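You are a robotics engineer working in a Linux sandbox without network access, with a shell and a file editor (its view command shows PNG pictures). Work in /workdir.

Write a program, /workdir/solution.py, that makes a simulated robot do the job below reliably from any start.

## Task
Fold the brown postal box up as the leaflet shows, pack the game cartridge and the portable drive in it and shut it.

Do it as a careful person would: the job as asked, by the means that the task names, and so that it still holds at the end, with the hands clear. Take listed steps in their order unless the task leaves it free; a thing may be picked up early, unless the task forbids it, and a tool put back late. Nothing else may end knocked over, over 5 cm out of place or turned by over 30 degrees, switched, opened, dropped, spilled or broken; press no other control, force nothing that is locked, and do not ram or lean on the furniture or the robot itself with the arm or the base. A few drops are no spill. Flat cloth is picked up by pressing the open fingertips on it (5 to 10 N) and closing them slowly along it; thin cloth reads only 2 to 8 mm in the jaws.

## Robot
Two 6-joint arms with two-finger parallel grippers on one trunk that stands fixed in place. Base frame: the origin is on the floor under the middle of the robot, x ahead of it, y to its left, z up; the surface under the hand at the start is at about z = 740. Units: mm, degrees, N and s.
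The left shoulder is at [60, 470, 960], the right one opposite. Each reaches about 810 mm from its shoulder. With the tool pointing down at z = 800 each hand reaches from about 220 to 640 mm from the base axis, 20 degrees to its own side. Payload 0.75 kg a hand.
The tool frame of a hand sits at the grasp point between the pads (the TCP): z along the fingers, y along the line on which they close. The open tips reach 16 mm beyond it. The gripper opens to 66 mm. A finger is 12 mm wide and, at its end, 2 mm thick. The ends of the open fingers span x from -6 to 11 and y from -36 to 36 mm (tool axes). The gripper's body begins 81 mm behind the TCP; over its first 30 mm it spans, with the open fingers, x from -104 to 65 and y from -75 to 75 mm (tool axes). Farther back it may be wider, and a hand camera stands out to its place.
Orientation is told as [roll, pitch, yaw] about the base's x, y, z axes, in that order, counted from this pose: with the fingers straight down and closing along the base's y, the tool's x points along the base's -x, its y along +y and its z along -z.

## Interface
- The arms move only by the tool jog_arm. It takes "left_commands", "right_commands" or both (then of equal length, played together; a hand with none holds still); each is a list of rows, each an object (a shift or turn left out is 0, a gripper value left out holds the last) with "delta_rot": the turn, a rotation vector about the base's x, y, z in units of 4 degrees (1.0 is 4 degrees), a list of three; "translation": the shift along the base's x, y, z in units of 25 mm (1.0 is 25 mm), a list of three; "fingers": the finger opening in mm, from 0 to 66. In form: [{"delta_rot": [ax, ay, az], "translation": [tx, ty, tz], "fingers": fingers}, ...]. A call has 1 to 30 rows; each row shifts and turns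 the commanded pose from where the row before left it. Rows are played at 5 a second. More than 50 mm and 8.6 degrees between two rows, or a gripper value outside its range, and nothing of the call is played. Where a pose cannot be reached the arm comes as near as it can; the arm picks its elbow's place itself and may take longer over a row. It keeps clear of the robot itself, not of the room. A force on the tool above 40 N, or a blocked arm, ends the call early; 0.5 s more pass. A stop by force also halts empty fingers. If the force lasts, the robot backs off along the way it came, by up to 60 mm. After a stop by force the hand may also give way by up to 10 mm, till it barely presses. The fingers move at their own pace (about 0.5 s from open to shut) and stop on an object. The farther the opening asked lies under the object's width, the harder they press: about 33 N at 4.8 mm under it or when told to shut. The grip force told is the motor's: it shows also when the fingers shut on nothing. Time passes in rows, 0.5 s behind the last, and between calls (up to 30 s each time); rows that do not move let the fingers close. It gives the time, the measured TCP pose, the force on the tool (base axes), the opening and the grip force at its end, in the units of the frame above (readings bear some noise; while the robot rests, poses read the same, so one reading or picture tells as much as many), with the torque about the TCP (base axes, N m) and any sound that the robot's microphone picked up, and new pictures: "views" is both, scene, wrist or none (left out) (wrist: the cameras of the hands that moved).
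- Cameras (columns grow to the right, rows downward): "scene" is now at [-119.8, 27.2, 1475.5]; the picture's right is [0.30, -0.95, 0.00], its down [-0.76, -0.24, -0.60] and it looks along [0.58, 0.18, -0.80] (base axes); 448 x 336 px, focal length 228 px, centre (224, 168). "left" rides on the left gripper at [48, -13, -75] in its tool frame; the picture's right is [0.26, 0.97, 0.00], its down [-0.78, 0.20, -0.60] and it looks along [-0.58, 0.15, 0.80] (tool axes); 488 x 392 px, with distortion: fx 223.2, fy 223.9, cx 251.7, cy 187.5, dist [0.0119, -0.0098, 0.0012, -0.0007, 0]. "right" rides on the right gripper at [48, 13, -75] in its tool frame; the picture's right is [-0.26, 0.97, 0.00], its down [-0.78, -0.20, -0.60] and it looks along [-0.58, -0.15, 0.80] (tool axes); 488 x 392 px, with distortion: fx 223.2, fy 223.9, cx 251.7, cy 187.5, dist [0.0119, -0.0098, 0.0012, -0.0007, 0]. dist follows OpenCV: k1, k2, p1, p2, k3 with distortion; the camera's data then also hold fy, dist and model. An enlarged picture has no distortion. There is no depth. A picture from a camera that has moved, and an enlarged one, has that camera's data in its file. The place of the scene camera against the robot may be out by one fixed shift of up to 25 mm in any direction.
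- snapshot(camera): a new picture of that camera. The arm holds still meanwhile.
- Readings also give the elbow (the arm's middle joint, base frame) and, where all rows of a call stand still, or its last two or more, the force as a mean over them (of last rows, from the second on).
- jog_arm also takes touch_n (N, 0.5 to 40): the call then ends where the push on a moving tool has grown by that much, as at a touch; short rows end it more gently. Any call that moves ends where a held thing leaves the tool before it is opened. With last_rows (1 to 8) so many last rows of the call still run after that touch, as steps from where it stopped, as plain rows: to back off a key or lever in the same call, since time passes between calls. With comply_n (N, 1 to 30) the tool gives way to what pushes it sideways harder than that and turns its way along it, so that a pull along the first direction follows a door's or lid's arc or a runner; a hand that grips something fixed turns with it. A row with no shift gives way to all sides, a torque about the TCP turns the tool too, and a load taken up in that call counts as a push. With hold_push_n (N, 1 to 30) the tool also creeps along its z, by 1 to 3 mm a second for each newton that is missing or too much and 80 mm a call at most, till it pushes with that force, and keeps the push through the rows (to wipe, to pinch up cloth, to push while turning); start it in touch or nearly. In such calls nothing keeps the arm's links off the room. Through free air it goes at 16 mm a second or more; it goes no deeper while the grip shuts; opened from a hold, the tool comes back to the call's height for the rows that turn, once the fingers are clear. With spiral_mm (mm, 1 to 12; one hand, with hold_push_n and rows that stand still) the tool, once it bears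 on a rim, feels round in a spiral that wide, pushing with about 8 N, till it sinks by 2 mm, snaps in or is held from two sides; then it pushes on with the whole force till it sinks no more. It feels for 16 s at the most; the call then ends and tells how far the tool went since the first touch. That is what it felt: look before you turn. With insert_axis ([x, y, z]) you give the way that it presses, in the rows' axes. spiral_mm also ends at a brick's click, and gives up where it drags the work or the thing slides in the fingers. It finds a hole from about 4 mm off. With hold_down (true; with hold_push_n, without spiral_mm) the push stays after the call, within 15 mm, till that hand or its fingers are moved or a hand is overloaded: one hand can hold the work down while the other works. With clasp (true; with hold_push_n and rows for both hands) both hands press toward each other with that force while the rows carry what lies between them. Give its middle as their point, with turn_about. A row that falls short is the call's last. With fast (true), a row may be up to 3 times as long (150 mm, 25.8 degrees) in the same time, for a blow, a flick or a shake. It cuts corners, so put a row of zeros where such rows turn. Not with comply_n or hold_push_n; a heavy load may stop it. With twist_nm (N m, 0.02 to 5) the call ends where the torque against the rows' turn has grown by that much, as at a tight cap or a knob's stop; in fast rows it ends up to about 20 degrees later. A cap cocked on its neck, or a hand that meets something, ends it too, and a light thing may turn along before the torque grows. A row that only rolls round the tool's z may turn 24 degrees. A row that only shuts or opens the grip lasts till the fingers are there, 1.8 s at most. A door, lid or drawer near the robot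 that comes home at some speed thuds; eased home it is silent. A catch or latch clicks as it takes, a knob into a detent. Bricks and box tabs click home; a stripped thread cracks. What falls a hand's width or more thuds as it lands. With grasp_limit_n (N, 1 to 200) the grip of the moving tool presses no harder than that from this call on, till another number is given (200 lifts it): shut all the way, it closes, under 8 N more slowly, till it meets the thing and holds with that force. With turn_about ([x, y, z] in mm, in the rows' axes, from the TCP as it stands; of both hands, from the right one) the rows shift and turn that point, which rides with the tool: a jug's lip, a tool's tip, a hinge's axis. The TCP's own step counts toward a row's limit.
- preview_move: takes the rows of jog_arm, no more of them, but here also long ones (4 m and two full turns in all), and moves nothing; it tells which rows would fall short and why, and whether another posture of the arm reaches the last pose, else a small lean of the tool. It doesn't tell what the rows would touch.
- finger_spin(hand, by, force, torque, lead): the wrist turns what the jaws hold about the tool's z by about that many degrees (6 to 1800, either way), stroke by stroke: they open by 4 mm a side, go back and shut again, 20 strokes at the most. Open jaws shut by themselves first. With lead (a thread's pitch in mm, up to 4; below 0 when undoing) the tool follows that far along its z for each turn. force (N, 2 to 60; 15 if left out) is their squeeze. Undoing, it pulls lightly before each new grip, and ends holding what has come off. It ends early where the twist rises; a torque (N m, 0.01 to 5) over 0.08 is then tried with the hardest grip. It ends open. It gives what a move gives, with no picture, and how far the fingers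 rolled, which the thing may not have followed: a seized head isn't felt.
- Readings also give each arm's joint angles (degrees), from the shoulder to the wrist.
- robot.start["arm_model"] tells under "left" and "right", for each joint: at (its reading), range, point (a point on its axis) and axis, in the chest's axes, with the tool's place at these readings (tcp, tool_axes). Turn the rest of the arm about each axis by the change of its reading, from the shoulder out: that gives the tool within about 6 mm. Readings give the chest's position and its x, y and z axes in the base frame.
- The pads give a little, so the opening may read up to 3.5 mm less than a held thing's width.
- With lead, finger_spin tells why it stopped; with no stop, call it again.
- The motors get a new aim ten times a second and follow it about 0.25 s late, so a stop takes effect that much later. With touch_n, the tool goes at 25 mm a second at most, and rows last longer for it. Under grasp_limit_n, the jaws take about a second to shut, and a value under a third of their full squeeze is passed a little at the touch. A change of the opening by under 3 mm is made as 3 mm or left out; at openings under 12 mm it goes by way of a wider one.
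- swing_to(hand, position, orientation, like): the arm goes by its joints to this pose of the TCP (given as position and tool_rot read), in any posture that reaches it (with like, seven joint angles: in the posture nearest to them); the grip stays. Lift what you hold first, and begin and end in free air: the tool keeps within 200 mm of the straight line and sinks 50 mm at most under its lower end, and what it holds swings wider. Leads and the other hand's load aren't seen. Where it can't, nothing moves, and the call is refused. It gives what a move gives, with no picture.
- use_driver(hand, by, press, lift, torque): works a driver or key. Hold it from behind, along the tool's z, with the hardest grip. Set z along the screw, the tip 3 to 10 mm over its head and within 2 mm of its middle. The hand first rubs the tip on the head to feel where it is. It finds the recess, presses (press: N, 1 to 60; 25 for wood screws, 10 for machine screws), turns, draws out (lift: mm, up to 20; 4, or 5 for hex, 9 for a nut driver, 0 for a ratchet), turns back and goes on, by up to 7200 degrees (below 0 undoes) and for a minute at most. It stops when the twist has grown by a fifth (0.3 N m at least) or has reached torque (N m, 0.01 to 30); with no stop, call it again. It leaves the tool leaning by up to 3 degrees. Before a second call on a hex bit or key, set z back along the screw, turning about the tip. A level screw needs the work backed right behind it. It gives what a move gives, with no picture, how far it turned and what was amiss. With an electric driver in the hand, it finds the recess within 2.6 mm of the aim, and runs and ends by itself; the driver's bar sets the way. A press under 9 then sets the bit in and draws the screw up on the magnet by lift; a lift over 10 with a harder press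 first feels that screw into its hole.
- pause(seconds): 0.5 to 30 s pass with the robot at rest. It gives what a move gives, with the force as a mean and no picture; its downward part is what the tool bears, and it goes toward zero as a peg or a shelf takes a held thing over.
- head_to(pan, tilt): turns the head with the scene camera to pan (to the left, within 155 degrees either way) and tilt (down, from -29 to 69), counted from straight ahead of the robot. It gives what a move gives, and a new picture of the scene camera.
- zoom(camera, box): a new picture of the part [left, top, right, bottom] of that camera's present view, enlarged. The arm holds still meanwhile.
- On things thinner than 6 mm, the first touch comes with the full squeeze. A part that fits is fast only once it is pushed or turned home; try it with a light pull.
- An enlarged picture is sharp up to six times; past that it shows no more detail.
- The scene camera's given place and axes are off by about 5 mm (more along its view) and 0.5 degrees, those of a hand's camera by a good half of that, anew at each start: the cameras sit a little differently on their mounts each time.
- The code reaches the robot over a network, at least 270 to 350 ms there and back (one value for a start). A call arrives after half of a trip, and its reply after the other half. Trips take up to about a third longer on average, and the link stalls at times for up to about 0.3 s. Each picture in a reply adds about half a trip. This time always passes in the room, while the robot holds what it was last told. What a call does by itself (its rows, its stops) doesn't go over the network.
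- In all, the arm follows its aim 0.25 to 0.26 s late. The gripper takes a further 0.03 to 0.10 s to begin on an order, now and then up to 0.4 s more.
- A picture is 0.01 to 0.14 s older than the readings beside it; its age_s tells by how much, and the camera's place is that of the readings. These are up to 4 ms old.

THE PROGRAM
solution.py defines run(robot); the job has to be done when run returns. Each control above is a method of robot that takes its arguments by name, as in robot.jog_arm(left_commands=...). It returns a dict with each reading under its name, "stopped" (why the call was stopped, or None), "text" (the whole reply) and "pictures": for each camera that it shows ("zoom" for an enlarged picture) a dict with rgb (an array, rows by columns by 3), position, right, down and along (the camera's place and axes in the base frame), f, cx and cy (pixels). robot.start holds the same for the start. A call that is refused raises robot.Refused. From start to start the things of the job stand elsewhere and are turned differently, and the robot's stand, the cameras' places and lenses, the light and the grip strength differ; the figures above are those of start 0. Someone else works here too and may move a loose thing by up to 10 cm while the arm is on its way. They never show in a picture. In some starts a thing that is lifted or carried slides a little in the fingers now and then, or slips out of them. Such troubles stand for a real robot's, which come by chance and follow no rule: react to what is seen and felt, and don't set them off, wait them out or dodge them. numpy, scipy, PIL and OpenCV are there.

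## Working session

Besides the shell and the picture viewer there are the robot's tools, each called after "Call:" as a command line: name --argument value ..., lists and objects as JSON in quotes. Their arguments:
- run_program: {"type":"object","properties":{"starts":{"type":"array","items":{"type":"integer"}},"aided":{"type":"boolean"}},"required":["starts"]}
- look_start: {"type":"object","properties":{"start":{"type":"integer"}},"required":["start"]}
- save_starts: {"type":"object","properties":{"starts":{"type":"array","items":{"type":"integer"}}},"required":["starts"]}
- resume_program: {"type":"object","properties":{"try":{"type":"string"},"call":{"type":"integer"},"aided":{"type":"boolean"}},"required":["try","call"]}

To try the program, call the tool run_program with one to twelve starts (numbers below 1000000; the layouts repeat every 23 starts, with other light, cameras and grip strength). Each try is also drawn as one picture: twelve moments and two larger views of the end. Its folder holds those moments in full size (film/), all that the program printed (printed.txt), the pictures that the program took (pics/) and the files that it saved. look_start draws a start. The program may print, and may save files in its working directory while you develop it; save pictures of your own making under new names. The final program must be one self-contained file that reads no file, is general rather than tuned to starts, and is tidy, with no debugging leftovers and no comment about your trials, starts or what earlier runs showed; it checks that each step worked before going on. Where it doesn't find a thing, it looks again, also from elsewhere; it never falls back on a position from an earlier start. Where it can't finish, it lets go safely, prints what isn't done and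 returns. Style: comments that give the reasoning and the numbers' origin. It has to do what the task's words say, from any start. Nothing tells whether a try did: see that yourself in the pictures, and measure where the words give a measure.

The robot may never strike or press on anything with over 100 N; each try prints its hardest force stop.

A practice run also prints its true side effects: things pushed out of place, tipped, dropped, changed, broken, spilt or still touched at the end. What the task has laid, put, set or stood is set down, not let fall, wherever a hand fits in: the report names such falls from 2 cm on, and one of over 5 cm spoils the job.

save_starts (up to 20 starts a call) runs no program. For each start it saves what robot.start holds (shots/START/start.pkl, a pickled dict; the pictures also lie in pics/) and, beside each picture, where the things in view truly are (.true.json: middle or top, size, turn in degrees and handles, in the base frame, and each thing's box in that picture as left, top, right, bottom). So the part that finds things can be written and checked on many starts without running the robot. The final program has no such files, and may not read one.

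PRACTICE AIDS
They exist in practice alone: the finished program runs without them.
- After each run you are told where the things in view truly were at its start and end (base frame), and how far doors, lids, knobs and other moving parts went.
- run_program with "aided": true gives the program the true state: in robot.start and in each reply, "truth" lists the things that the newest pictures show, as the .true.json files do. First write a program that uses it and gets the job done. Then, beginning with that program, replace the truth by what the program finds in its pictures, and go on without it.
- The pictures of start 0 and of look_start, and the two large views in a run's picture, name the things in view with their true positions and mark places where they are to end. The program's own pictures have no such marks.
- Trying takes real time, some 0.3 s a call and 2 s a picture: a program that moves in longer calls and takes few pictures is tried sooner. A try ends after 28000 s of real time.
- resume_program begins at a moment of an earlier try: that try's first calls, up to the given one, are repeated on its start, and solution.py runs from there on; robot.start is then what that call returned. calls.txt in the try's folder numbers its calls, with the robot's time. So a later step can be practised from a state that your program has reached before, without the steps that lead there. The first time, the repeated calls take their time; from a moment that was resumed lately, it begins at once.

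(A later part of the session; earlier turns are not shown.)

```bash
cd /workdir; cat dev/ctl.py; cat dev/devtools.py; cat dev/p1.py
```

```text
FRICTION=np.array([0.25,0.55,0.42,0.1,0.1,0.15])
LOWER=np.array([-175,-104,2,-175,-105,-175.]); UPPER_END=np.array([175,70,178,175,126,175.]); UP=np.array([0,0,1.])
STIFFNESS=np.array([0.9,4.6,4.2,0.18,0.65,0.18])
TIP=np.array([3.2,0,16.])
BODY=np.array([(x,y,z) for x in (-104,65) for y in (-75,75) for z in (-81,-111)],float)
class Halted(Exception): pass
def tool_axes(point,close):
    z=unit(point); y=unit(np.asarray(close,float)-z*(z@close)); return np.c_[np.cross(y,z),y,z]
def tcp_for(tip,R,side=0,opening=0):
    return np.asarray(tip,float)-R@(TIP+[0,side*opening/2,0])
def blend(a,b,t):
    return a[0]+t*(b[0]-a[0]),rotv(t*turn_between(a[1],b[1]))@a[1]
class Hand:
    pressing=False
    def __init__(s,name,reply):
        s.name=name; s.offset=np.zeros(6); s.shift=np.zeros(3); s.local=np.zeros(6); s.mount=nominal_mount(name)
        s.read(reply); s.cmd=s.told; s.bias=np.array([0,-0.8,-0.3,0,0,0]); s.sense=np.zeros(6); s.goal=s.q.copy(); s.grip=66.
    def read(s,reply):
        s.told=np.array(reply[s.name+'_position'],float),from_rpy(reply[s.name+'_tool_rot'])
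        s.q=joints_of(reply,s.name); q=inverse(s.name,*s.told,s.q)
        if abs(q-s.q).max()<0.6: s.q=(s.q+q)/2
        s.opening=reply[s.name+'_gripper_width']; s.force=np.array(reply[s.name+'_ft_force']); s.squeeze=reply[s.name+'_gripper_force']
    def pose_at(s,q):
        p,R,_,_=forward(s.name,q+s.offset); return p+s.shift+s.local[:3],rotv(s.local[3:])@R
    @property
    def pose(s): return s.pose_at(s.q)
    def tip(s,side=0):
        p,R=s.pose; return p+R@(TIP+[0,side*s.opening/2,0])
    def joints_for(s,p,R,near=None):
        near=s.q if near is None else near
        return inverse(s.name,p-s.shift-s.local[:3],rotv(-s.local[3:])@R,near+s.offset)-s.offset
    def path(s,poses):
        qs=[]; q=np.array([0,20,100,0,60,0.])
        for i,(p,R,*_) in enumerate(poses):
            q=s.joints_for(p,R,q)
            if q[4]<0: q=(q*[1,1,1,1,-1,1]+[0,0,0,180,0,180]+180)%360-180
            if np.linalg.norm(s.pose_at(q)[0]-p)>0.5: q=q*np.nan
            qs.append(q)
        return np.array(qs)
    def ease(s,poses):
        qs=s.path(poses)
        if np.isnan(qs).any() or (len(qs)>1 and abs(np.diff(qs[:,[3,5]],axis=0)).max()>150): return -99
        body=np.concatenate([BODY@R.T+p for p,R,*_ in poses]); x,y,z=body.T
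        room=min((z-TABLE).min(),np.maximum(x-205,z-855).min(),(615-y).min())
        return min((qs-LOWER).min(),(UPPER_END-qs).min(),qs[:,4].min()-15,qs[:,2].min()-20,room)
    def spring(s,q,force,at):
        J=arm_jacobian(s.name,q+s.offset); F=np.asarray(force,float)
        return (J[:3].T@F*180/np.pi+J[3:].T@np.cross(at-s.pose_at(q)[0],F))/1000/STIFFNESS
    def false_force(s,a,b):
        qa,qb=s.path([a,b]); J=arm_jacobian(s.name,qa)*np.r_[[180/np.pi/1000]*3,1,1,1][:,None]
        return -np.linalg.solve(J.T,FRICTION*STIFFNESS*np.sign(qb-qa))[:3]
    def rows(s,qs,grips,springs):
        rows=[]; prev=s.q
        for q,g,spring in zip(qs,grips,springs):
            if rows or spring is not None and s.pressing: step=(q-(prev if rows else s.goal))/0.1
            else: step=np.sign(q-prev)*np.maximum(abs(q-prev)-0.06,0)/0.08
            s.sense=np.clip(s.sense+step,-1,1); prev=q; s.pressing=spring is not None and abs(spring).max()>0.3
            p,R,_,_=forward(s.name,q+s.bias+FRICTION*s.sense*(0.7 if s.pressing else 1)+(0 if spring is None else spring))
            d,w=p-s.cmd[0],turn_between(s.cmd[1],R); k=min(1,49/(np.linalg.norm(d)+1e-9),8.5/(np.linalg.norm(w)+1e-9)); d,w=d*k,w*k
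            s.cmd=(s.cmd[0]+d,rotv(w)@s.cmd[1]); row={'translation':(d/25).tolist(),'delta_rot':(w/4).tolist()}
            if g is not None: row['fingers']=s.grip=float(np.clip(g,0,66))
            rows.append(row)
        s.goal=prev
        return rows
    def learn(s,gain=0.5):
        s.bias=np.clip(s.bias+gain*np.clip(s.goal-s.q,-1,1),-2.5,2.5)
class Rig:
    def __init__(s,robot):
        s.robot=robot; s.calls=0; s.hands={n:Hand(n,robot.start) for n in('left','right')}; s.left,s.right=s.hands['left'],s.hands['right']; s.last=robot.start
    def call(s,name,**k):
        r=getattr(s.robot,name)(**k); s.calls+=1
        if 'left_position' in r:
            for h in s.hands.values(): h.read(r)
            s.last=r
        return r
    def play(s,hand,qs,grips=None,learn=True,springs=None,**k):
        springs=springs or [None]*len(qs)
        grips=[None]*len(qs) if grips is None else list(grips)
        for i in range(0,len(qs),30):
            final=i+30>=len(qs)
            r=s.call('jog_arm',**{hand.name+'_commands':hand.rows(qs[i:i+30],grips[i:i+30],springs[i:i+30])},**{a:b for a,b in k.items() if final or a!='views'})
            trouble=r['stopped'] or next((f'{a}: {b}' for a,b in r.items() if 'out of reach' in a),None)
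            if trouble:
                hand.cmd=hand.told; hand.sense[:]=0; hand.pressing=False; raise Halted(trouble)
            if learn: hand.learn()
        return r
    def follow(s,hand,poses,grips=None,**k):
        qs=[]; springs=[]; q=hand.q
        for p,R,*push in poses:
            q=hand.joints_for(p,R,q); qs.append(q); springs.append(hand.spring(q,*push) if push else None)
        return s.play(hand,qs,grips,springs=springs,**k)
    def line(s,hand,p,R=None,grip=None,step=25,turn=6,**k):
        a=hand.pose; b=(np.asarray(p,float),a[1] if R is None else R)
        n=int(max(np.linalg.norm(b[0]-a[0])/step,np.linalg.norm(turn_between(a[1],b[1]))/turn))+1
        return s.follow(hand,[blend(a,b,(i+1)/n) for i in range(n)],[grip]*n,**k)
    def swing(s,hand,p,R,grip=None,**k):
        q=hand.path([(np.asarray(p,float),R)])[0]
        if np.isnan(q).any(): raise Halted('pose out of reach')
        for n in range(1,120):
            qs=np.linspace(hand.q,q,n+1); P=[forward(hand.name,x)[:2] for x in qs]
            if all(np.linalg.norm(b[0]-a[0])<36 and np.linalg.norm(turn_between(a[1],b[1]))<7.2 for a,b in zip(P,P[1:])): break
        return s.play(hand,qs[1:],[grip]*n,**k)
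    def sync(s,hand):
        p,R=hand.cmd; q=hand.q.copy()
        if hand.name=='left': q[[0,3,5]]*=-1
        s.call('swing_to',hand=hand.name,position=p.tolist(),orientation=Rot.from_matrix(R@DOWN.T).as_euler('xyz',degrees=True).tolist(),like=np.insert(q,2,0).tolist())
    def settle(s,hand,p,R,tol=1.0,tries=3):
        for _ in range(tries):
            if np.linalg.norm(hand.pose[0]-p)<tol: break
            s.follow(hand,[(p,R)])
    def wrist_view(s,hand,reply=None):
        reply=reply or s.call('snapshot',camera=hand.name)
        v=View(reply['pictures'][hand.name]); p,R=hand.pose
        v.p,v.R,v.anchor=p+R@hand.mount[0],R@hand.mount[1],p.copy(); hide_fingers(v,p,R,hand.opening)
        return v
    def calibrate(s,hand,box,poses,free_box):
        seen=[]
        for p,R in poses:
            s.swing(hand,p,R,grip=66); r=s.call('snapshot',camera=hand.name)
            if not seen:
                *hand.mount,quality,_=calibrate_mount(hand.name,r['pictures'][hand.name],hand.opening)
            v=s.wrist_view(hand,r); first=not seen
            _,info=fit([v],box,np.zeros(6),np.zeros(len(NAMES)),[12,12,12,4,4,4] if first else [4,4,4,2,2,2],(45,30,18,10,5,3) if first else (20,10,5,3))
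            seen.append((hand.q.copy(),v.anchor,v.R@hand.mount[1].T,np.hypot(info['sd'][-6:],[.4,.4,.4,.15,.15,.15])))
            x=np.r_[hand.offset,hand.shift]; prior=np.array([1,1,1,2.5,2.5,2.5,15,15,15.])
            for _ in range(3):
                H=np.diag(1/prior**2); g=-x/prior**2
                for q,p,R,sd in seen:
                    pf,Rf,_,_=forward(hand.name,q+x[:6]); J=np.c_[arm_jacobian(hand.name,q+x[:6]),np.eye(6)[:,:3]]/sd[:,None]
                    e=np.r_[p-pf-x[6:],turn_between(Rf,R)]/sd; H+=J.T@J; g+=J.T@e
                x=x+np.linalg.solve(H,g)
            hand.offset,hand.shift=x[:6],x[6:]
            hand.local[:]=0; log('cal',hand.name,info['n'],info['share'],x,e*sd)
    def look(s,hand,box,box_sd=(2,2,1),q_sd=None,radii=(14,8,4,3),cam_sd=(1,1,1,.4,.4,.4),tag=''):
        v=s.wrist_view(hand); qs=np.zeros(len(NAMES))
        for n,sd in (q_sd or {}).items(): qs[IDX[n]]=sd
        new,info=fit([v],box,[box_sd[0],box_sd[1],0,0,0,box_sd[2]],qs,cam_sd,radii)
        hand.local+=info['x'][-6:]
        show(tag,v,new,info); s.info=info
        return new
import pickle,base64,zlib,time
np.set_printoptions(suppress=True,precision=1,linewidth=200)
LIMIT=1500; T0=time.time(); RIG=None; REC=[]; _LOG=open('log.txt','w')
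def _fmt(a): return '%.2f'%a if isinstance(a,(float,np.floating)) else str(a)
def log(*a): print('[%d]'%(RIG.calls if RIG else 0),*[_fmt(x) for x in a],file=_LOG,flush=True)
def say(*a): log(*a); print('[%d]'%(RIG.calls if RIG else 0),*[_fmt(x) for x in a])
def angles(box): return ' '.join('%s=%.0f'%(n.replace(' ','_'),a) for n,a in zip(NAMES,box.q) if abs(a)>0.5)
def truth(r=None):
    r=r or RIG.lastpic; T=r.get('truth') or []
    if isinstance(T,dict): T=T.get('things',[])
    return ' '.join(('%s=%.1f'%(t['name'][17:].replace(' ','_'),t['now']) if 'now' in t else 'box=%s,%.0f,tilt%s'%([int(c) for c in t['centre']],t['yaw'],t.get('tilt'))) for t in T if t['name'].startswith('brown') and (abs(t.get('now',0))>0.6 or t['name']=='brown postal box'))
def show(tag,v,box,info):
    cv2.imwrite('v%03d_%s.png'%(RIG.calls,tag),draw(v,box,1)[...,::-1])
    log('see',tag,info['n'],info['share'],box.p[:2],box.yaw,angles(box),'cam',info['x'][-6:],'| T',truth())
class Spy:
    def __init__(s,robot): s._r=robot; s.start=robot.start; s.Refused=robot.Refused
    def __getattr__(s,n):
        f=getattr(s._r,n)
        def g(**k):
            if time.time()-T0>LIMIT: raise SystemError('time guard')
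            r=f(**k)
            if RIG and 'left_position' in r:
                REC.append((n,k,{a:b for a,b in r.items() if a not in('pictures','truth','text')},{h:RIG.hands[h].cmd for h in RIG.hands}))
            if r.get('pictures') and RIG: RIG.lastpic={'truth':r.get('truth')}
            for a in r:
                if 'sound' in a or 'hear' in a or 'micro' in a: log('SOUND',a,r[a])
            return r
        return g
def checkpoint(name,**extra):
    d={k:v for k,v in RIG.__dict__.items() if k not in('robot','last','info')}
    enc=lambda o:('H',o.__dict__) if isinstance(o,Hand) else ('B',o.__dict__) if isinstance(o,Box) else o
    d={k:enc(v) for k,v in d.items() if k!='hands'}
    pickle.dump((d,{k:enc(v) for k,v in extra.items()}),open('ck_%s.pkl'%name,'wb')); log('CHECKPOINT',name,RIG.calls)
def restore(rig,blob):
    d,extra=pickle.loads(zlib.decompress(base64.b64decode(blob)))
    def dec(o):
        if isinstance(o,tuple) and len(o)==2 and isinstance(o[0],str) and o[0] in 'HB' and isinstance(o[1],dict):
            x=object.__new__(Hand if o[0]=='H' else Box); x.__dict__.update(o[1]); return x
        return o
    rig.__dict__.update({k:dec(v) for k,v in d.items()}); rig.hands={'left':rig.left,'right':rig.right}
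    return {k:dec(v) for k,v in extra.items()}
def rep(h,box,tag=''):
    p,R=h.pose; loc=lambda P:box.R.T@(P-[*box.p[:2],TABLE])
    log(tag,h.name,'tip-',loc(h.tip(-1)),'tip+',loc(h.tip(1)),'z',(box.R.T@R[:,2]).round(2).tolist(),'err',p-h.pose_at(h.goal)[0],'F',h.force,'g',h.opening,h.squeeze)
def spy(P,half=50,tag='',cam='right'):
    if getattr(RIG,'spyview',None) is None or RIG.spyview[0]!=cam:
        pic=RIG.call('snapshot',camera=cam)['pictures'][cam]; v=View(pic); RIG.spyview=(cam,v.p,v.R,v.f,v.c,v.size)
    _,p,R,f,c,size=RIG.spyview; d=(np.array(P,float)-p)@R; u,w=np.clip(d[:2]/d[2]*f+c,[half,half*.8],size-[half,half*.8])
    r=RIG.call('zoom',camera=cam,box=[int(u-half),int(w-half*.8),int(u+half),int(w+half*.8)])
    im=r['pictures']['zoom']['rgb']; cv2.imwrite('z%03d_%s.png'%(RIG.calls,tag),(255*(np.array(im)/255)**0.7).astype(np.uint8)[::-1,::-1,::-1]); log('spy',tag,truth())
TN={'left side':'side-','right side':'side+','left front ear':'front ear-','right front ear':'front ear+','left back ear':'back ear-','right back ear':'back ear+','front wall':'front','wall top':'top','inner wall':'inner','back wall':'back','lid':'lid','left lid wing':'wing-','right lid wing':'wing+','lid flap':'flap'}
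def true_box(box,cam='left'):
    if cam: RIG.call('snapshot',camera=cam)
    T=RIG.lastpic['truth']; T=T.get('things',[]) if isinstance(T,dict) else T; box=box.copy()
    for t in T:
        if t['name']=='brown postal box': box.p[:2]=t['centre'][:2]; box.R=rotv([0,0,t['yaw']])
        elif t['name'][17:] in TN and 'now' in t: box[TN[t['name'][17:]]]=t['now']
    return box
def see(rig,box,free,tag,sd=2,radii=(14,8,4,3)):
    hand=rig.left; r=rig.call('snapshot',camera='left'); t=true_box(box,None)
    pickle.dump(dict(pic=r['pictures']['left'],hand=dict(hand.__dict__),prior=box.__dict__,true=t.__dict__,free=free),open('s%03d_%s.pkl'%(rig.calls,tag),'wb'))
    v=rig.wrist_view(hand,r); new,info=fit([v],t,[sd,sd,0,0,0,sd/3],np.zeros(len(NAMES)),(1,1,1,.4,.4,.4),radii)
    hand.local+=info['x'][-6:]; show(tag,v,new,info); return new
def brief(*names):
    T=RIG.lastpic['truth'] or []; T=T.get('things',[]) if isinstance(T,dict) else T; out=''
    for t in T:
        if t['name']=='brown postal box': out+='(%d,%d,%d,%d,t%d) '%(*t['centre'],t['yaw'],t['tilt'])
        elif 'now' in t and TN.get(t['name'][17:]) in names: out+='%s=%.1f '%(TN[t['name'][17:]],t['now'])
    return out
WATCH=[]
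def tips(c,tag):
    L=RIG.left; p,R=L.pose; f=lambda v:'%.1f,%.1f'%tuple(v)
    log('  ',tag,'A',f(c.local(L.tip(-c.flip))),'B',f(c.local(L.tip(c.flip))),'ln %.1f'%np.degrees(np.arcsin(c.flip*R[2,1])),'F %.0f,%.0f'%(L.force@c.u,L.force[2]),'g %.1f %.1f'%(L.opening,L.squeeze),brief(c.name,*WATCH) if RIG.last.get('pictures') else '')
def truth(r=None):
    T=RIG.lastpic['truth'] or []; T=T.get('things',[]) if isinstance(T,dict) else T
    return brief(*[TN[t['name'][17:]] for t in T if 'now' in t and t['name'][17:] in TN and abs(t['now'])>2])
def show(tag,v,box,info):
    cv2.imwrite('v%03d_%s.png'%(RIG.calls,tag),draw(v,box,1)[...,::-1])
    log('see',tag,info['n'],info['share'],box.p[:2],'%.1f'%box.yaw,'| T',truth())
def begin(robot):
    global RIG
    import signal
    def boom(*a): raise SystemError('wall clock guard')
    try: signal.signal(signal.SIGALRM,boom); signal.alarm(LIMIT)
    except Exception as e: print('no alarm',e)
    robot=Spy(robot); RIG=rig=Rig(robot); rig.lastpic={'truth':robot.start.get('truth')}
    if CK: return rig,restore(rig,CK)
    box=true_box(Box(0,0,0),None)
    rig.swing(rig.right,[350,-300,1050],DOWN); o=np.r_[box.p[:2]-[403,299],0]*0.7
    rig.calibrate(rig.left,box,[(np.array(p)+o,from_rpy(r)) for p,r in (([400,300,900],[0,0,0]),([360,330,860],[0,0,-90]),([330,300,820],[0,25,80]),([480,300,820],[20,-15,80]))],False)
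    checkpoint('cal',box=box); return rig,dict(box=box)
def true_item(name,T=None):
    T=T or RIG.lastpic['truth']; T=T.get('things',[]) if isinstance(T,dict) else T
    return next(((*t['centre'][:2],t['yaw']) for t in T if t['name']==name),None)
def see_item(rig,name,item):
    r=rig.call('snapshot',camera='left'); t=true_item(name)
    pickle.dump(dict(pic=r['pictures']['left'],hand=dict(rig.left.__dict__),prior=item,true=t,name=name),open('i%03d.pkl'%rig.calls,'wb')); log('item',name,item,t)
    return item if t is None else (t[0],t[1],item[2]+(t[2]-item[2]+90)%180-90)
LIMIT=2300
def run(robot):
    items={n:true_item(n,robot.start['truth']) for n in ('game cartridge','portable drive')} if not CK else None
    rig,ex=begin(robot); box=ex['box']; L=rig.left; SQ[0]=10; k=int(box.p[0]+box.p[1])
    latched=lambda b:b['top']>75 and b['front']+b['top']+b['inner']>260
    try:
        names=sorted(('side-','side+'),key=lambda n:-(lambda c,e:min(e,12)-abs(c.tilt)*0.6+2*(n=='side-'))(*best_crease(L,box,n,-15,45,0.6)))
        box=raise_panel(rig,box,names[0],83); box=drag(rig,box,Box(385,335,-72))
        box=raise_panel(rig,box,names[1],83); goal=Box(412,305,-42); box=drag(rig,box,goal)
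        checkpoint('sides',box=box)
        for name in ('front ear-','back ear-','back ear+','front ear+'): box=fold_ear(rig,box,name)
        box=drag(rig,box,goal); checkpoint('ears',box=box); WATCH[:]=['inner']
        box=raise_panel(rig,box,'top',82); checkpoint('vee',box=box); WATCH[:]=['top','inner','front ear-','front ear+','side-']
        box=raise_panel(rig,box,'front',50); checkpoint('front',box=box,items=items)
        for step in (roll_front,press_top,lambda r,b:resqueeze(r,b,18,26),lambda r,b:press_top(r,b,30,-3),lambda r,b:resqueeze(r,b,200,26)):
            try: box=step(rig,box)
            except Halted as e:
                log('RES halted',e); rig.line(L,L.pose[0]+[0,0,6],grip=66,grasp_limit_n=200); rig.line(L,L.pose[0]+[0,0,60]); box=see(rig,box,{},'halted')
            log('RES front',box['front'],box['top'],box['inner'])
            if latched(box): break
        checkpoint('rolled',box=box,items=items); WATCH[:]=[]
        box=drag(rig,box,Box(392,295,-47))
        for (name,item),across in zip(sorted(items.items(),key=lambda x:np.hypot(x[1][0]-60,x[1][1]-470)),(-33,33)):
            box=pack(rig,box,name,item,54 if name[0]=='g' else 50,across)
        checkpoint('packed',box=box)
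        for name,rest in (('wing-',74),('wing+',74),('flap',94)): box=raise_panel(rig,box,name,rest)
        checkpoint('flaps',box=box)
        box=lift_lid(rig,box); checkpoint('lifted',box=box)
        box=shut_lid(rig,box); checkpoint('shut',box=box)
    except Halted as e: say('HALT',e)
```

```bash
cd /workdir; cat dev/vis.py; cat dev/kin.py; sed -n 1,75p dev/fold_049.py; cat last.sh u.py
```

```text
import numpy as np, cv2
from scipy.spatial.transform import Rotation as Rot
from scipy.ndimage import gaussian_filter1d

TABLE=740.0
HALF_T=1.5
def mirror(pts): return [(-x,y) for x,y in reversed(pts)]
def symmetric(pts): return list(pts)+mirror(pts)
SIDE=[(86.5,-60.7),(134.6,-60.7),(134.6,60.7),(86.5,60.7)]
FRONT_EAR=[(89.7,-60.7),(89.7,-119.2),(122.6,-119.2),(132.6,-99.0),(132.6,-60.7)]
BACK_EAR=[(132.5,60.7),(132.5,97.0),(122.5,117.0),(89.1,117.0),(89.1,60.7)]
WING=[(82.1,117.8),(90.0,120.0),(97.9,125.4),(105.8,134.2),(113.7,146.4),(121.7,162.6),(121.7,208.4),(82.1,223.5)]
# name: parent, a point on the crease, its direction, outline (anticlockwise)
PANELS={
 'base':(None,(0,0),(1,0),symmetric([(86.5,-64),(86.5,64)])),
 'side-':('base',(-86.5,0),(0,1),mirror(SIDE)),
 'side+':('base',(86.5,0),(0,-1),SIDE),
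 'front ear-':('side-',(0,-60.7),(-1,0),mirror(FRONT_EAR)),
 'front ear+':('side+',(0,-60.7),(-1,0),FRONT_EAR),
 'back ear-':('side-',(0,60.7),(1,0),mirror(BACK_EAR)),
 'back ear+':('side+',(0,60.7),(1,0),BACK_EAR),
 'front':('base',(0,-64),(-1,0),symmetric([(87.7,-112.1),(87.7,-64)])),
 'top':('front',(0,-112.1),(-1,0),symmetric([(83.8,-119.1),(83.8,-112.1)])),
 'inner':('top',(0,-119.1),(-1,0),symmetric([(29.7,-163.4),(31.8,-166.3),(63.1,-166.3),(65.2,-163.4),(81.1,-163.4),(83.8,-119.1)])),
 'back':('base',(0,64),(1,0),symmetric([(86.3,64),(86.3,112.1)])),
 'lid':('back',(0,112.1),(1,0),symmetric([(82.1,112.1),(82.1,230.2)])),
 'wing-':('lid',(-82.1,0),(0,1),mirror(WING)),
 'wing+':('lid',(82.1,0),(0,-1),WING),
 'flap':('lid',(0,230.2),(1,0),symmetric([(77.2,230.2),(65.3,269.4)])),
}
SLOT=[(29.4,-57.9),(29.4,-54.0),(65.4,-54.0),(65.4,-57.9)]
NAMES=list(PANELS); IDX={n:i for i,n in enumerate(NAMES)}
PARENT=[IDX.get(PANELS[n][0],-1) for n in NAMES]
PIVOT=np.array([(*PANELS[n][1],0) for n in NAMES],float)
AXIS=np.array([(*PANELS[n][2],0) for n in NAMES],float)
def _moved_by():
    m=np.zeros((len(NAMES),len(NAMES)),bool)
    for k in range(1,len(NAMES)):
        m[k]=m[PARENT[k]]; m[k,k]=True
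    return m
MOVED_BY=_moved_by()
RES=4; X0,Y0=-150,-180
def _raster():
    lab=np.full((470*RES,300*RES),255,np.uint8)
    def fill(poly,v): cv2.fillPoly(lab,[np.round((np.array(poly)-(X0,Y0))*RES*8-4).astype(np.int32)],v,shift=3)
    for k,n in enumerate(NAMES): fill(PANELS[n][3],k)
    fill(SLOT,255); fill(mirror(SLOT),255)
    return lab
LABEL=_raster()
GAP=[cv2.distanceTransform((LABEL!=k).astype(np.uint8),cv2.DIST_L2,3)[::2,::2]/RES for k in range(len(NAMES))]
def lookup(img,xy,res):
    i=((xy[...,1]-Y0)*res).astype(int).clip(0,img.shape[0]-1); j=((xy[...,0]-X0)*res).astype(int).clip(0,img.shape[1]-1)
    return img[i,j]
def _samples(step=3.0):
    out=[]
    polys=[(k,PANELS[n][3]) for k,n in enumerate(NAMES)]+[(0,SLOT),(0,mirror(SLOT))]
    e=0
    for k,poly in polys:
        for a,b in zip(poly,poly[1:]+poly[:1]):
            a,b=np.array(a,float),np.array(b,float); L=np.linalg.norm(b-a); t=(b-a)/L; n=np.array([t[1],-t[0]])
            cnt=max(1,int(round(L/step)))
            for s in (np.arange(cnt)+.5)/cnt:
                p=a+s*(b-a); nb=lookup(LABEL,p+0.7*n,RES)
                out.append((k,-1 if nb==255 else nb,*p,0,*t,0,*n,0,e))
            e+=1
    o=np.array(out,float)
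    return o[:,0].astype(int),o[:,1].astype(int),o[:,2:5],o[:,5:8],o[:,8:11],o[:,11].astype(int)
S_PANEL,S_NEXT,S_POINT,S_TANGENT,S_OUT,S_EDGE=_samples()

def rotv(v): return Rot.from_rotvec(v,degrees=True).as_matrix()
def unit(v): return np.asarray(v,float)/np.linalg.norm(v,axis=-1,keepdims=True)

class Box:
    def __init__(s,x,y,yaw):
        s.p=np.array([x,y,TABLE+HALF_T]); s.R=rotv([0,0,yaw]); s.q=np.zeros(len(NAMES))
    def copy(s):
        b=Box(0,0,0); b.p,b.R,b.q=s.p.copy(),s.R.copy(),s.q.copy(); return b
    def __getitem__(s,n): return s.q[IDX[n]]
    def __setitem__(s,n,v): s.q[IDX[n]]=v
    @property
    def yaw(s): return np.degrees(np.arctan2(s.R[1,0],s.R[0,0]))
    def frames(s):
        Rs=np.empty((len(NAMES),3,3)); ps=np.empty((len(NAMES),3)); Rs[0],ps[0]=s.R,s.p
        turns=rotv(AXIS*s.q[:,None])
        for k in range(1,len(NAMES)):
            j=PARENT[k]; Rs[k]=Rs[j]@turns[k]; ps[k]=ps[j]+(Rs[j]-Rs[k])@PIVOT[k]
        return Rs,ps
    def at(s,name,pt):
        Rs,ps=s.frames(); k=IDX[name]; return np.asarray(pt,float)@Rs[k].T+ps[k]

class View:
    def __init__(s,pic):
        s.rgb=np.asarray(pic['rgb'],np.float32); s.p=np.array(pic['position'],float)
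        u,_,vt=np.linalg.svd(np.c_[pic['right'],pic['down'],pic['along']]); s.R=u@vt
        s.f=np.array([pic['f'],pic.get('fy',pic['f'])]); s.c=np.array([pic['cx'],pic['cy']]); s.dist=np.array(pic.get('dist',np.zeros(5)),float)
        s.size=np.array(s.rgb.shape[1::-1]); s.hidden=np.zeros(s.rgb.shape[:2],np.uint8)
        s.grey=s.rgb.mean(-1)
        r,b=s.rgb[...,0],s.rgb[...,2]; ratio=(r+1)/(b+1); plain=(s.grey>70)&(ratio<1.25)&(ratio>0.8)
        s.cast=np.median(ratio[plain]) if plain.sum()>500 else 1.0
        s.brown=r-s.cast*b
    def depth(s,P): return (P-s.p)@s.R[:,2]
    def project(s,P):
        d=(np.asarray(P,float)-s.p)@s.R; z=np.maximum(d[...,2],1e-3); x,y=(d[...,0]/z).clip(-50,50),(d[...,1]/z).clip(-50,50)
        k1,k2,p1,p2,_=s.dist; r2=np.minimum(x*x+y*y,2.5); g=1+k1*r2+k2*r2*r2
        return np.stack([x*g+2*p1*x*y+p2*(r2+2*x*x),y*g+p1*(r2+2*y*y)+2*p2*x*y],-1)*s.f+s.c
    def rays(s,uv):
        K=np.array([[s.f[0],0,s.c[0]],[0,s.f[1],s.c[1]],[0,0,1]])
        xy=cv2.undistortPoints(np.asarray(uv,float).reshape(-1,1,2),K,s.dist)[:,0]
        return np.c_[xy,np.ones(len(xy))]@s.R.T
    def on_plane(s,uv,z):
        d=s.rays(uv); return s.p+d*((z-s.p[2])/d[:,2])[:,None]
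    def sample(s,img,uv,mode=cv2.INTER_LINEAR):
        uv=(np.asarray(uv)-0.5).astype(np.float32)
        if uv.ndim==2: return cv2.remap(img,uv[:,None,0],uv[:,None,1],mode,borderMode=cv2.BORDER_REPLICATE)[:,0]
        return cv2.remap(img,uv[...,0],uv[...,1],mode,borderMode=cv2.BORDER_REPLICATE)
    def open_at(s,uv,rim=2):
        inside=((uv>rim)&(uv<s.size-rim)).all(-1)
        return inside&(s.sample(s.hidden,uv.clip(0,s.size),cv2.INTER_NEAREST)==0)
    def hide(s,pts,grow=3):
        pts=pts[s.depth(pts)>3]
        if len(pts)<3: return
        hull=cv2.convexHull(s.project(pts).clip(-4000,4000).astype(np.int32))
        cv2.fillConvexPoly(s.hidden,hull,1); cv2.polylines(s.hidden,[hull],True,1,2*grow+1)
    def gradient(s,P,n):
        """How far an image point moves along n for a shift of P."""
        d=(P-s.p)@s.R; z=d[:,2]; m=n*s.f
        return np.c_[m[:,0]/z,m[:,1]/z,-(m[:,0]*d[:,0]+m[:,1]*d[:,1])/z**2]@s.R.T

def finger_points(side,opening):
    rows=[(16,-1.5,8,0,2.8),(-20,-14,16.2,3.1,15.5),(-38,-20,22,4.7,22),(-52,-28,31,6,26),(-64,-26,29,7,26),(-85,-18,22,7,26)]
    return np.array([(x,side*(opening/2+y),z) for z,x0,x1,y0,y1 in rows for x in (x0,x1) for y in (y0,y1)],float)
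def hide_fingers(view,p,R,opening,grow=3):
    for side in (-1,1):
        f=finger_points(side,opening)@R.T+p
        view.hide(f[:12],grow); view.hide(f[8:],grow+6)

def cast(view,Rs,ps,P,own):
    """For rays through P: is another panel in front of it, is one behind it."""
    front=np.zeros(len(P),bool); behind=np.zeros(len(P),bool); L=np.linalg.norm(P-view.p,axis=1)
    for k in range(len(NAMES)):
        o=Rs[k].T@(view.p-ps[k]); d=(P-view.p)@Rs[k]; dz=np.where(abs(d[:,2])<1e-6,1e-6,d[:,2])
        for z in (HALF_T,-HALF_T):
            t=((z-o[2])/dz).clip(-1,20); gap=lookup(GAP[k],o[:2]+t[:,None]*d[:,:2],RES/2)
            hit=(gap<0.5)&(t>0)&(own!=k)
            front|=hit&((t-1)*L<-2.0); behind|=hit&((t-1)*L>=-2.0)&(z*o[2]>0)
    return front,behind

def edges(view,box,use=None):
    Rs,ps=box.frames(); R=Rs[S_PANEL]
    eye=np.einsum('kji,kj->ki',Rs,view.p-ps); face=np.sign(eye[:,2]); sf=face[S_PANEL]
    local=S_POINT+np.outer(sf*HALF_T,[0,0,1])
    sight=unit(eye[S_PANEL]-local)
    crease=S_NEXT>=0; turned=crease&(face[S_NEXT]!=sf)
    # at a crease the outline is the rounded back of the fold
    T=S_TANGENT; side=unit(np.cross(T,sight)+1e-9); side*=np.sign((side*S_OUT).sum(1))[:,None]
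    local=np.where(turned[:,None],S_POINT+HALF_T*side,local)
    P=np.einsum('nij,nj->ni',R,local)+ps[S_PANEL]; Tw=np.einsum('nij,nj->ni',R,T); Ow=np.einsum('nij,nj->ni',R,side)
    uv=view.project(P); ok=(view.depth(P)>15)&(abs(sight[:,2])>0.1)&(~crease|turned&(sf<0))
    if use is not None: ok&=use[S_PANEL]
    ok&=view.open_at(uv)
    i=np.flatnonzero(ok)
    front,behind=cast(view,Rs,ps,P[i]+1.0*Ow[i],S_PANEL[i])
    front|=cast(view,Rs,ps,P[i]-1.5*Ow[i],S_PANEL[i])[0]
    i,behind=i[~front],behind[~front]
    t=view.project(P[i]+0.5*Tw[i])-uv[i]; n=unit(np.c_[t[:,1],-t[:,0]]+1e-9)
    n*=np.sign(((view.project(P[i]+0.5*Ow[i])-uv[i])*n).sum(1))[:,None]
    cut_seen=((sight[i]*S_OUT[i]).sum(1)>0.15)&~crease[i]
    return dict(i=i,local=local[i],P=P[i],uv=uv[i],n=n,faint=behind&~cut_seen,weight=(np.linalg.norm(t,axis=1)*6/4).clip(0.1,1))

def find_edges(view,e,radius,keep=3):
    s=np.arange(-radius-3,radius+3.1,0.5); X=e['uv'][:,None]+s[None,:,None]*e['n'][:,None]
    c=view.sample(view.brown,X); g=view.sample(view.grey,X)
    inner=np.roll(gaussian_filter1d(c,3,axis=1),5,axis=1); inner_g=np.roll(gaussian_filter1d(g,3,axis=1),5,axis=1)
    is_card=(inner/(inner_g+5)-0.12).clip(0,0.1)*10
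    fall=-gaussian_filter1d(c,2,axis=1,order=1)*5/(np.maximum(inner,0)+6)
    step=abs(gaussian_filter1d(g,2,axis=1,order=1))*5/(inner_g+15)*3
    score=np.where(e['faint'][:,None],step,fall)*is_card
    a,b,d=score[:,:-2],score[:,1:-1],score[:,2:]
    peak=(b>a)&(b>=d)&(b>0.2)&(abs(s[1:-1])<=radius)&view.open_at(X[:,1:-1])
    where=s[1:-1]+0.25*(a-d)/np.minimum(a-2*b+d,-1e-6)
    value=np.where(peak,np.minimum(b,0.6)/0.6,0)
    best=np.argsort(-value*(1-0.5*abs(where)/radius),axis=1)[:,:keep]
    return np.take_along_axis(where,best,1),np.take_along_axis(value,best,1)

def jacobian(view,box,e,frames):
    Rs,ps=frames; k=S_PANEL[e['i']]; P=np.einsum('nij,nj->ni',Rs[k],e['local'])+ps[k]
    g=view.gradient(P,e['n']); rad=np.pi/180
    axes=np.einsum('kij,kj->ki',Rs,AXIS); pivots=np.einsum('kij,kj->ki',Rs,PIVOT)+ps
    Jq=(np.cross(axes[None],P[:,None]-pivots[None])*g[:,None]).sum(-1)*MOVED_BY[k]*rad
    Jbox=np.c_[g,np.cross(P-box.p,g)*rad]
    Jcam=-np.c_[g,np.cross(P-view.anchor,g)*rad]
    return P,np.c_[Jbox,Jq],Jcam

def fit(views,box,box_sd,q_sd,cam_sd,radii=(20,10,5,3),use=None):
    """views share one camera correction (shift, turn about views[0].anchor)."""
    box=box.copy(); nq=len(NAMES); sd=np.r_[box_sd,q_sd,cam_sd].clip(1e-3,None); x=np.zeros(len(sd)); H=np.diag(1/sd**2)
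    for radius in radii:
        found=[]
        for v in views:
            e=edges(v,box,use)
            if len(e['i']): found.append((v,e,*find_edges(v,e,radius)))
        if not found: return box,dict(n=0,good=0,share=0,sd=sd,x=x,found=[])
        for width in radius*np.array([0.7,0.55,0.42,0.33,0.25,0.2]):
            H=np.diag(1/sd**2); g=-x/sd**2; frames=box.frames(); res=[]
            for v,e,where,value in found:
                P,Jb,Jc=jacobian(v,box,e,frames); J=np.c_[Jb,Jc]
                r=where-((v.project(P)-e['uv'])*e['n']).sum(1)[:,None]
                like=value/(1+(r/width)**2)**2; tot=like.sum(1)
                rr=(like*r).sum(1)/(tot+1e-9); w=np.minimum(tot,1)*e['weight']/(2.5*width)**2
                H+=J.T@(J*w[:,None]); g+=J.T@(w*rr); res.append(((abs(r)<1.5)&(value>0)).any(1))
            dx=np.linalg.solve(H,g); x+=dx
            box.p+=dx[:3]; box.R=rotv(dx[3:6])@box.R; box.q+=dx[6:6+nq]
            turn=rotv(dx[-3:])
            for v in views:
                v.p=v.anchor+dx[-6:-3]+turn@(v.p-v.anchor); v.R=turn@v.R; v.anchor=v.anchor+dx[-6:-3]
    good=np.concatenate(res); clear=np.concatenate([~f[1]['faint'] for f in found]); panel=np.concatenate([S_PANEL[f[1]['i']] for f in found])
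    return box,dict(n=len(good),good=good.sum(),share=good[clear].mean() if clear.any() else 0,sd=np.sqrt(np.diag(np.linalg.inv(H))),x=x,found=found,
                    per_panel=(np.bincount(panel,good,nq),np.bincount(panel,minlength=nq)))

MOUNT_AT=np.array([48.2,12.77,-74.5])
def nominal_mount(hand):
    sg=-1 if hand=='left' else 1
    along=unit([-0.5768,-0.1527*sg,0.8025]); right=np.array([-0.2558*sg,0.9667,0]); right=unit(right-along*(right@along))
    return MOUNT_AT*[1,sg,1],np.c_[right,np.cross(along,right),along]
def calibrate_mount(hand,pic,opening):
    v=View(pic); v.p,v.R=nominal_mount(hand); P=[];T=[];I=[]
    for side in (-1,1):
        at=lambda x,y,z:np.array([x,side*(opening/2+y),z])
        near,far,outer=at(8,-0.12,16),at(-1.53,-0.12,16),at(8,2.7,16)
        for a,b,ts in ((near,far,np.linspace(.2,.8,7)),(far,at(-23.89,5.73,-50),np.linspace(.04,.85,24)),(outer,at(16.17,15.51,-20),np.linspace(.04,.8,20))):
            P+=[a+t*(b-a) for t in ts]; T+=[unit(b-a)]*len(ts); I+=[at(2,8,-5)]*len(ts)
    P,T,I=np.array(P),np.array(T),np.array(I); sd=np.array([2.5,2.5,2.5,.3,.3,.3]); x=np.zeros(6)
    for radius in (22,14,8,4,2.5,2):
        uv=v.project(P); t=v.project(P+T)-uv; n=unit(np.c_[t[:,1],-t[:,0]]); n*=np.sign(((uv-v.project(I))*n).sum(1))[:,None]
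        s=np.arange(-radius-3,radius+3.1,0.5); prof=v.sample(v.grey,uv[:,None]+s[None,:,None]*n[:,None])
        d=gaussian_filter1d(prof,1.6,axis=1,order=1)*(abs(s)<=radius+0.5); k=d.argmax(1).clip(1,len(s)-2); i=np.arange(len(k))
        a,b,c=d[i,k-1],d[i,k],d[i,k+1]; off=s[k]+0.25*(a-c)/np.minimum(a-2*b+c,-1e-6); ok=(b>3)&(abs(off)<radius)
        for _ in range(5):
            r=off-((v.project(P)-uv)*n).sum(1); g=v.gradient(P,n); J=-np.c_[g,np.cross(P-v.p,g)*np.pi/180]
            w=ok/(1+(r/max(0.5,radius/4))**2)/0.25
            dx=np.linalg.solve(J.T@(J*w[:,None])+np.diag(1/sd**2),J.T@(w*r)-x/sd**2); x+=dx; v.p=v.p+dx[:3]; v.R=rotv(dx[3:])@v.R
    return v.p,v.R,(ok&(abs(r)<0.7)).mean(),x
DOWN=np.diag([-1.,1.,-1.])
def from_rpy(rpy): return Rot.from_euler('xyz',rpy,degrees=True).as_matrix()@DOWN
def turn_between(A,B): return Rot.from_matrix(B@A.T).as_rotvec(degrees=True)
SHOULDER={'left':np.array([60,470,960.]),'right':np.array([60,-470,960.])}
FLANGE=np.array([[0,0,1],[0,1,0],[-1,0,0.]])
UPPER=np.hypot(60,300); FORE=300.; HAND=199.7
def _rx(a): c,s=np.cos(np.radians(a)),np.sin(np.radians(a)); return np.array([[1,0,0],[0,c,-s],[0,s,c]])
def _ry(a): c,s=np.cos(np.radians(a)),np.sin(np.radians(a)); return np.array([[c,0,s],[0,1,0],[-s,0,c]])
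def _rz(a): c,s=np.cos(np.radians(a)),np.sin(np.radians(a)); return np.array([[c,-s,0],[s,c,0],[0,0,1]])
def joints_of(reply,hand):
    q=np.delete(np.array(reply[hand+'_joint angles'],float),2)
    if hand=='left': q[[0,3,5]]*=-1
    return q
def forward(hand,q):
    p=SHOULDER[hand].copy(); R=_rz(q[0]); A=[R[:,2]]; P=[p]
    for turn,ax,a,d in ((_ry,1,q[1],[60,0,300]),(_ry,1,q[2]-90,[200,0,0]),(_rx,0,q[3],[100,0,0]),(_ry,1,q[4],[104.7,0,0]),(_rx,0,q[5],[95,0,0])):
        A.append(R[:,ax]); P.append(p); R=R@turn(a); p=p+R@d
    return p,R@FLANGE,np.array(A),np.array(P)
def arm_jacobian(hand,q):
    p,_,A,P=forward(hand,q); return np.r_[np.cross(A,p-P).T*np.pi/180,A.T]
def inverse(hand,p,R,near):
    w=p-HAND*R[:,2]-SHOULDER[hand]; r=np.hypot(w[0],w[1]); L=min(np.hypot(r,w[2]),UPPER+FORE-0.01)
    q0=np.degrees(np.arctan2(w[1],w[0]))
    lift=np.arctan2(w[2],r)+np.arccos((UPPER**2+L*L-FORE**2)/(2*UPPER*L))
    q1=np.degrees(np.arctan2(300,60)-lift)
    bend=np.degrees(np.arccos((L*L-UPPER**2-FORE**2)/(2*UPPER*FORE)))
    q2=bend+90-np.degrees(np.arctan2(300,60))
    M=(_rz(q0)@_ry(q1+q2-90)).T@R@FLANGE.T
    q4=np.degrees(np.arccos(np.clip(M[0,0],-1,1))); q3=np.degrees(np.arctan2(M[1,0],-M[2,0])); q5=np.degrees(np.arctan2(M[0,1],M[0,2]))
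    options=[np.array([q0,q1,q2,q3,q4,q5]),np.array([q0,q1,q2,q3+180,-q4,q5+180])]
    options=[(q+180)%360-180 for q in options]
    return min(options,key=lambda q:abs(q-near)@[1,1,1,3,1,1])
def sind(a): return np.sin(np.radians(a))
def cosd(a): return np.cos(np.radians(a))
def wrap(a): return (a+180)%360-180
FLOOR=2.5
# crease: place along it, the panel and point of the free edge, how far inside the anchor finger may stand, last gap
FOLDS={'side-':(0,'side-',(-134.6,0),20,9),'side+':(0,'side+',(134.6,0),20,9),
       'top':(0,'inner',(0,-163.4),43,4),'front':(0,'top',(0,-119.1),20,36),
       'wing-':(185,'wing-',(-121.7,185),24,8),'wing+':(185,'wing+',(121.7,185),24,8),'flap':(0,'flap',(0,269.4),24,8)}
class Crease:
    """Hand poses across a flat-lying crease: u runs outward over the panel, z up from the table."""
    def __init__(s,box,name,flip=1,tilt=0):
        Rs,ps=box.frames(); k=IDX[name]; j=PARENT[k]; along,panel,point,s.most,s.end_gap=FOLDS[name]
        s.name,s.flip,s.tilt=name,flip,tilt
        a=Rs[j]@AXIS[k]; s.a=unit(a*[1,1,0]); s.u=np.cross(UP,s.a)
        s.o=Rs[j]@(PIVOT[k]+abs(AXIS[k])*along)+ps[j]; s.o[2]=TABLE
        s.edge=s.local(box.at(panel,(*point,-HALF_T))); mid=s.local(box.at(panel,(*point,0)))-[0,HALF_T]
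        s.length=np.linalg.norm(mid); s.angle=np.degrees(np.arctan2(mid[1],mid[0]))
    def at(s,box): return Crease(box,s.name,s.flip,s.tilt)
    def pose(s,u,z,lean,opening,press=None,inward=0,share=0):
        c=s.u*cosd(lean)+UP*sind(lean); R=tool_axes(rotv(c*s.tilt)@(s.u*sind(lean)-UP*cosd(lean)),c*s.flip)
        low=-4.75*np.sign(R[2,0])*min(1,abs(s.tilt)/3); foot=s.o+s.u*(u-2.8)+UP*z
        p=foot-R@(TIP+[low,-s.flip*(opening/2+2.8),0])
        return (p,R) if press is None else (p,R,-UP*press-s.u*inward,foot+c*opening*share)
    def local(s,P): return np.array([(P-s.o)@s.u,P[2]-TABLE])
def best_crease(hand,box,name,u0,last_lean,fussy):
    options=[Crease(box,name,f,t) for f in (1,-1) for t in (0,-12,12,-22,22)]
    ease=[hand.ease([c.pose(u0,FLOOR,a,g) for a,g in zip(np.linspace(-3.5,last_lean,4),(66,60,55,45))]+[c.pose(u0,60,0,66)]) for c in options]
    k=int(np.argmax([min(e,12)-abs(c.tilt)*fussy-(50 if e<0 else 0) for c,e in zip(options,ease)])); return options[k],ease[k]
def travel(rig,p,R,grip,height=850):
    L=rig.left; here,now=L.pose
    if np.linalg.norm(here-p)>70 or np.linalg.norm(turn_between(now,R))>40:
        if here[2]<height-5: rig.line(L,[*here[:2],height])
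        rig.swing(L,[*p[:2],max(height,p[2])],R,grip=grip,grasp_limit_n=200); rig.sync(L)
    rig.line(L,p,R,grip=grip,step=18,grasp_limit_n=200)
def let_go(rig,c,u0,lean,height):
    L=rig.left; gs=np.linspace(L.opening,66,int((66-L.opening)/7)+3)[1:]
    rig.follow(L,[c.pose(u0,FLOOR,lean,g,6) for g in gs]+[c.pose(u0,4+height*t,lean*(1-t*t),66) for t in np.linspace(0.1,1,10)],list(gs)+[66]*10,learn=False,grasp_limit_n=200)
SQ=[11]
def prise(rig,box,name):
    L=rig.left; length=Crease(box,name).length; reach=min(21,63-length); level=-3.5 if name!='front' else -2; N=17
    flat=Crease(box,name).edge[1]<3.5
    c,ease=best_crease(L,box,name,-reach,45,0.6 if flat else 0.25); last=45
    if flat and c.tilt:
        c2,ease2=best_crease(L,box,name,-reach,28,0.6)
        if abs(c2.tilt)<abs(c.tilt): c,ease,last=c2,ease2,28
    log(name,'flip',c.flip,'tilt',c.tilt,'ease',ease,'last',last)
    if ease<0: raise Halted('out of reach')
    high=75 if name=='front' else 30+c.edge[1]; u0=-reach
    travel(rig,*c.pose(u0,high,level,66),66); box=see(rig,box,{name:5},'above'); c=c.at(box)
    if name=='front': u0=max(c.local(box.at('inner',(0,-163.4,-HALF_T)))[0]-4,c.edge[0]+1)+2-66
    elif not flat: u0=c.edge[0]+3-66 if length>45 else u0
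    for z in (17,9): rig.line(L,*c.pose(u0,z,level,66),step=5)
    rig.follow(L,[c.pose(u0,z,level,66,f,0,0.55) for z,f in ((5,0),(FLOOR,0),(FLOOR,3),(FLOOR,N/2),(FLOOR,N-3))],learn=False)
    u0=c.local(L.tip(-c.flip))[0]; span=c.edge[0]-u0
    rig.follow(L,[c.pose(u0,FLOOR,level,span,N-3,f,0.55) for f in (3,6,8,8)],[0]*4,learn=False,grasp_limit_n=6.5); tips(c,'close')
    a=level; held=True; out=[]
    for top,n,S in ((2,7,8),(12,8,SQ[0]),(28,8,SQ[0]),(45,6,8)):
        if top>last: break
        u0=min(c.local(L.tip(-c.flip))[0],-3) if a<3 else u0; g=L.opening
        def gap(x): return np.sqrt(length**2-(u0*sind(x))**2)-u0*cosd(x)-2*x/45
        leans=np.linspace(a,top,n+1)[1:]; ff=L.false_force(c.pose(u0,FLOOR,top-1,g),c.pose(u0,FLOOR,top,g))[2]
        rig.follow(L,[c.pose(u0,FLOOR,x,g+gap(x)-gap(a),N-2-0.15*ff,np.interp(x,[-1,2],[7,2]),np.interp(x,[-3.5,-1],[0.55,0])) for x in leans],[0]*n,learn=False,grasp_limit_n=S); tips(c,'lift')
        a=top; held=L.opening>length-6; out.append('%.1f/%.1f'%(L.opening,L.squeeze))
        if not held or top==12 and L.opening<length: break
    if held: rig.call('pause',seconds=3)
    let_go(rig,c,u0,a,high+10); box[name]=(0.64*1.2*a-8 if held else 3)
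    box=see(rig,box,{name:10},'prised'); log('RES',name,'S',SQ[0],'tilt',c.tilt,'HELD' if held else 'LOST',a,' '.join(out),'rest %.1f'%c.at(box).angle)
    return box
def fold_over(rig,box,name,hold=8):
    L=rig.left; c=Crease(box,name); u0=max(c.edge[0]+3-66,-c.most)
    c,ease=best_crease(L,box,name,u0,45,0.25); log(name,'over flip',c.flip,'tilt',c.tilt,'ease',ease)
    if ease<0: raise Halted('out of reach')
    high=80 if name=='front' else c.edge[1]+12; top=c.pose(u0,high,0,66)
    if np.linalg.norm(turn_between(L.pose[1],top[1]))>8 or np.linalg.norm(L.pose[0]-top[0])>35:
        travel(rig,*top,66); box=see(rig,box,{name:5},'again'); c=c.at(box); u0=max(c.edge[0]+3-66,-c.most)
#!/bin/bash
# usage: last.sh [cols] [scale] [glob]
D=$(ls -dt runs/*/ | head -1); echo $D; cat $D/log.txt | cut -c1-${W:-260}
python3 mont.py pics/a.png ${1:-4} ${2:-1} $D/${3:-v*.png}
src=open('/workdir/solution.py').read().replace("open('log.txt','w')","open('/tmp/log.txt','w')"); exec(src)
import pickle
st=pickle.load(open('/workdir/shots/0/start.pkl','rb')); L=Hand('left',st)
```

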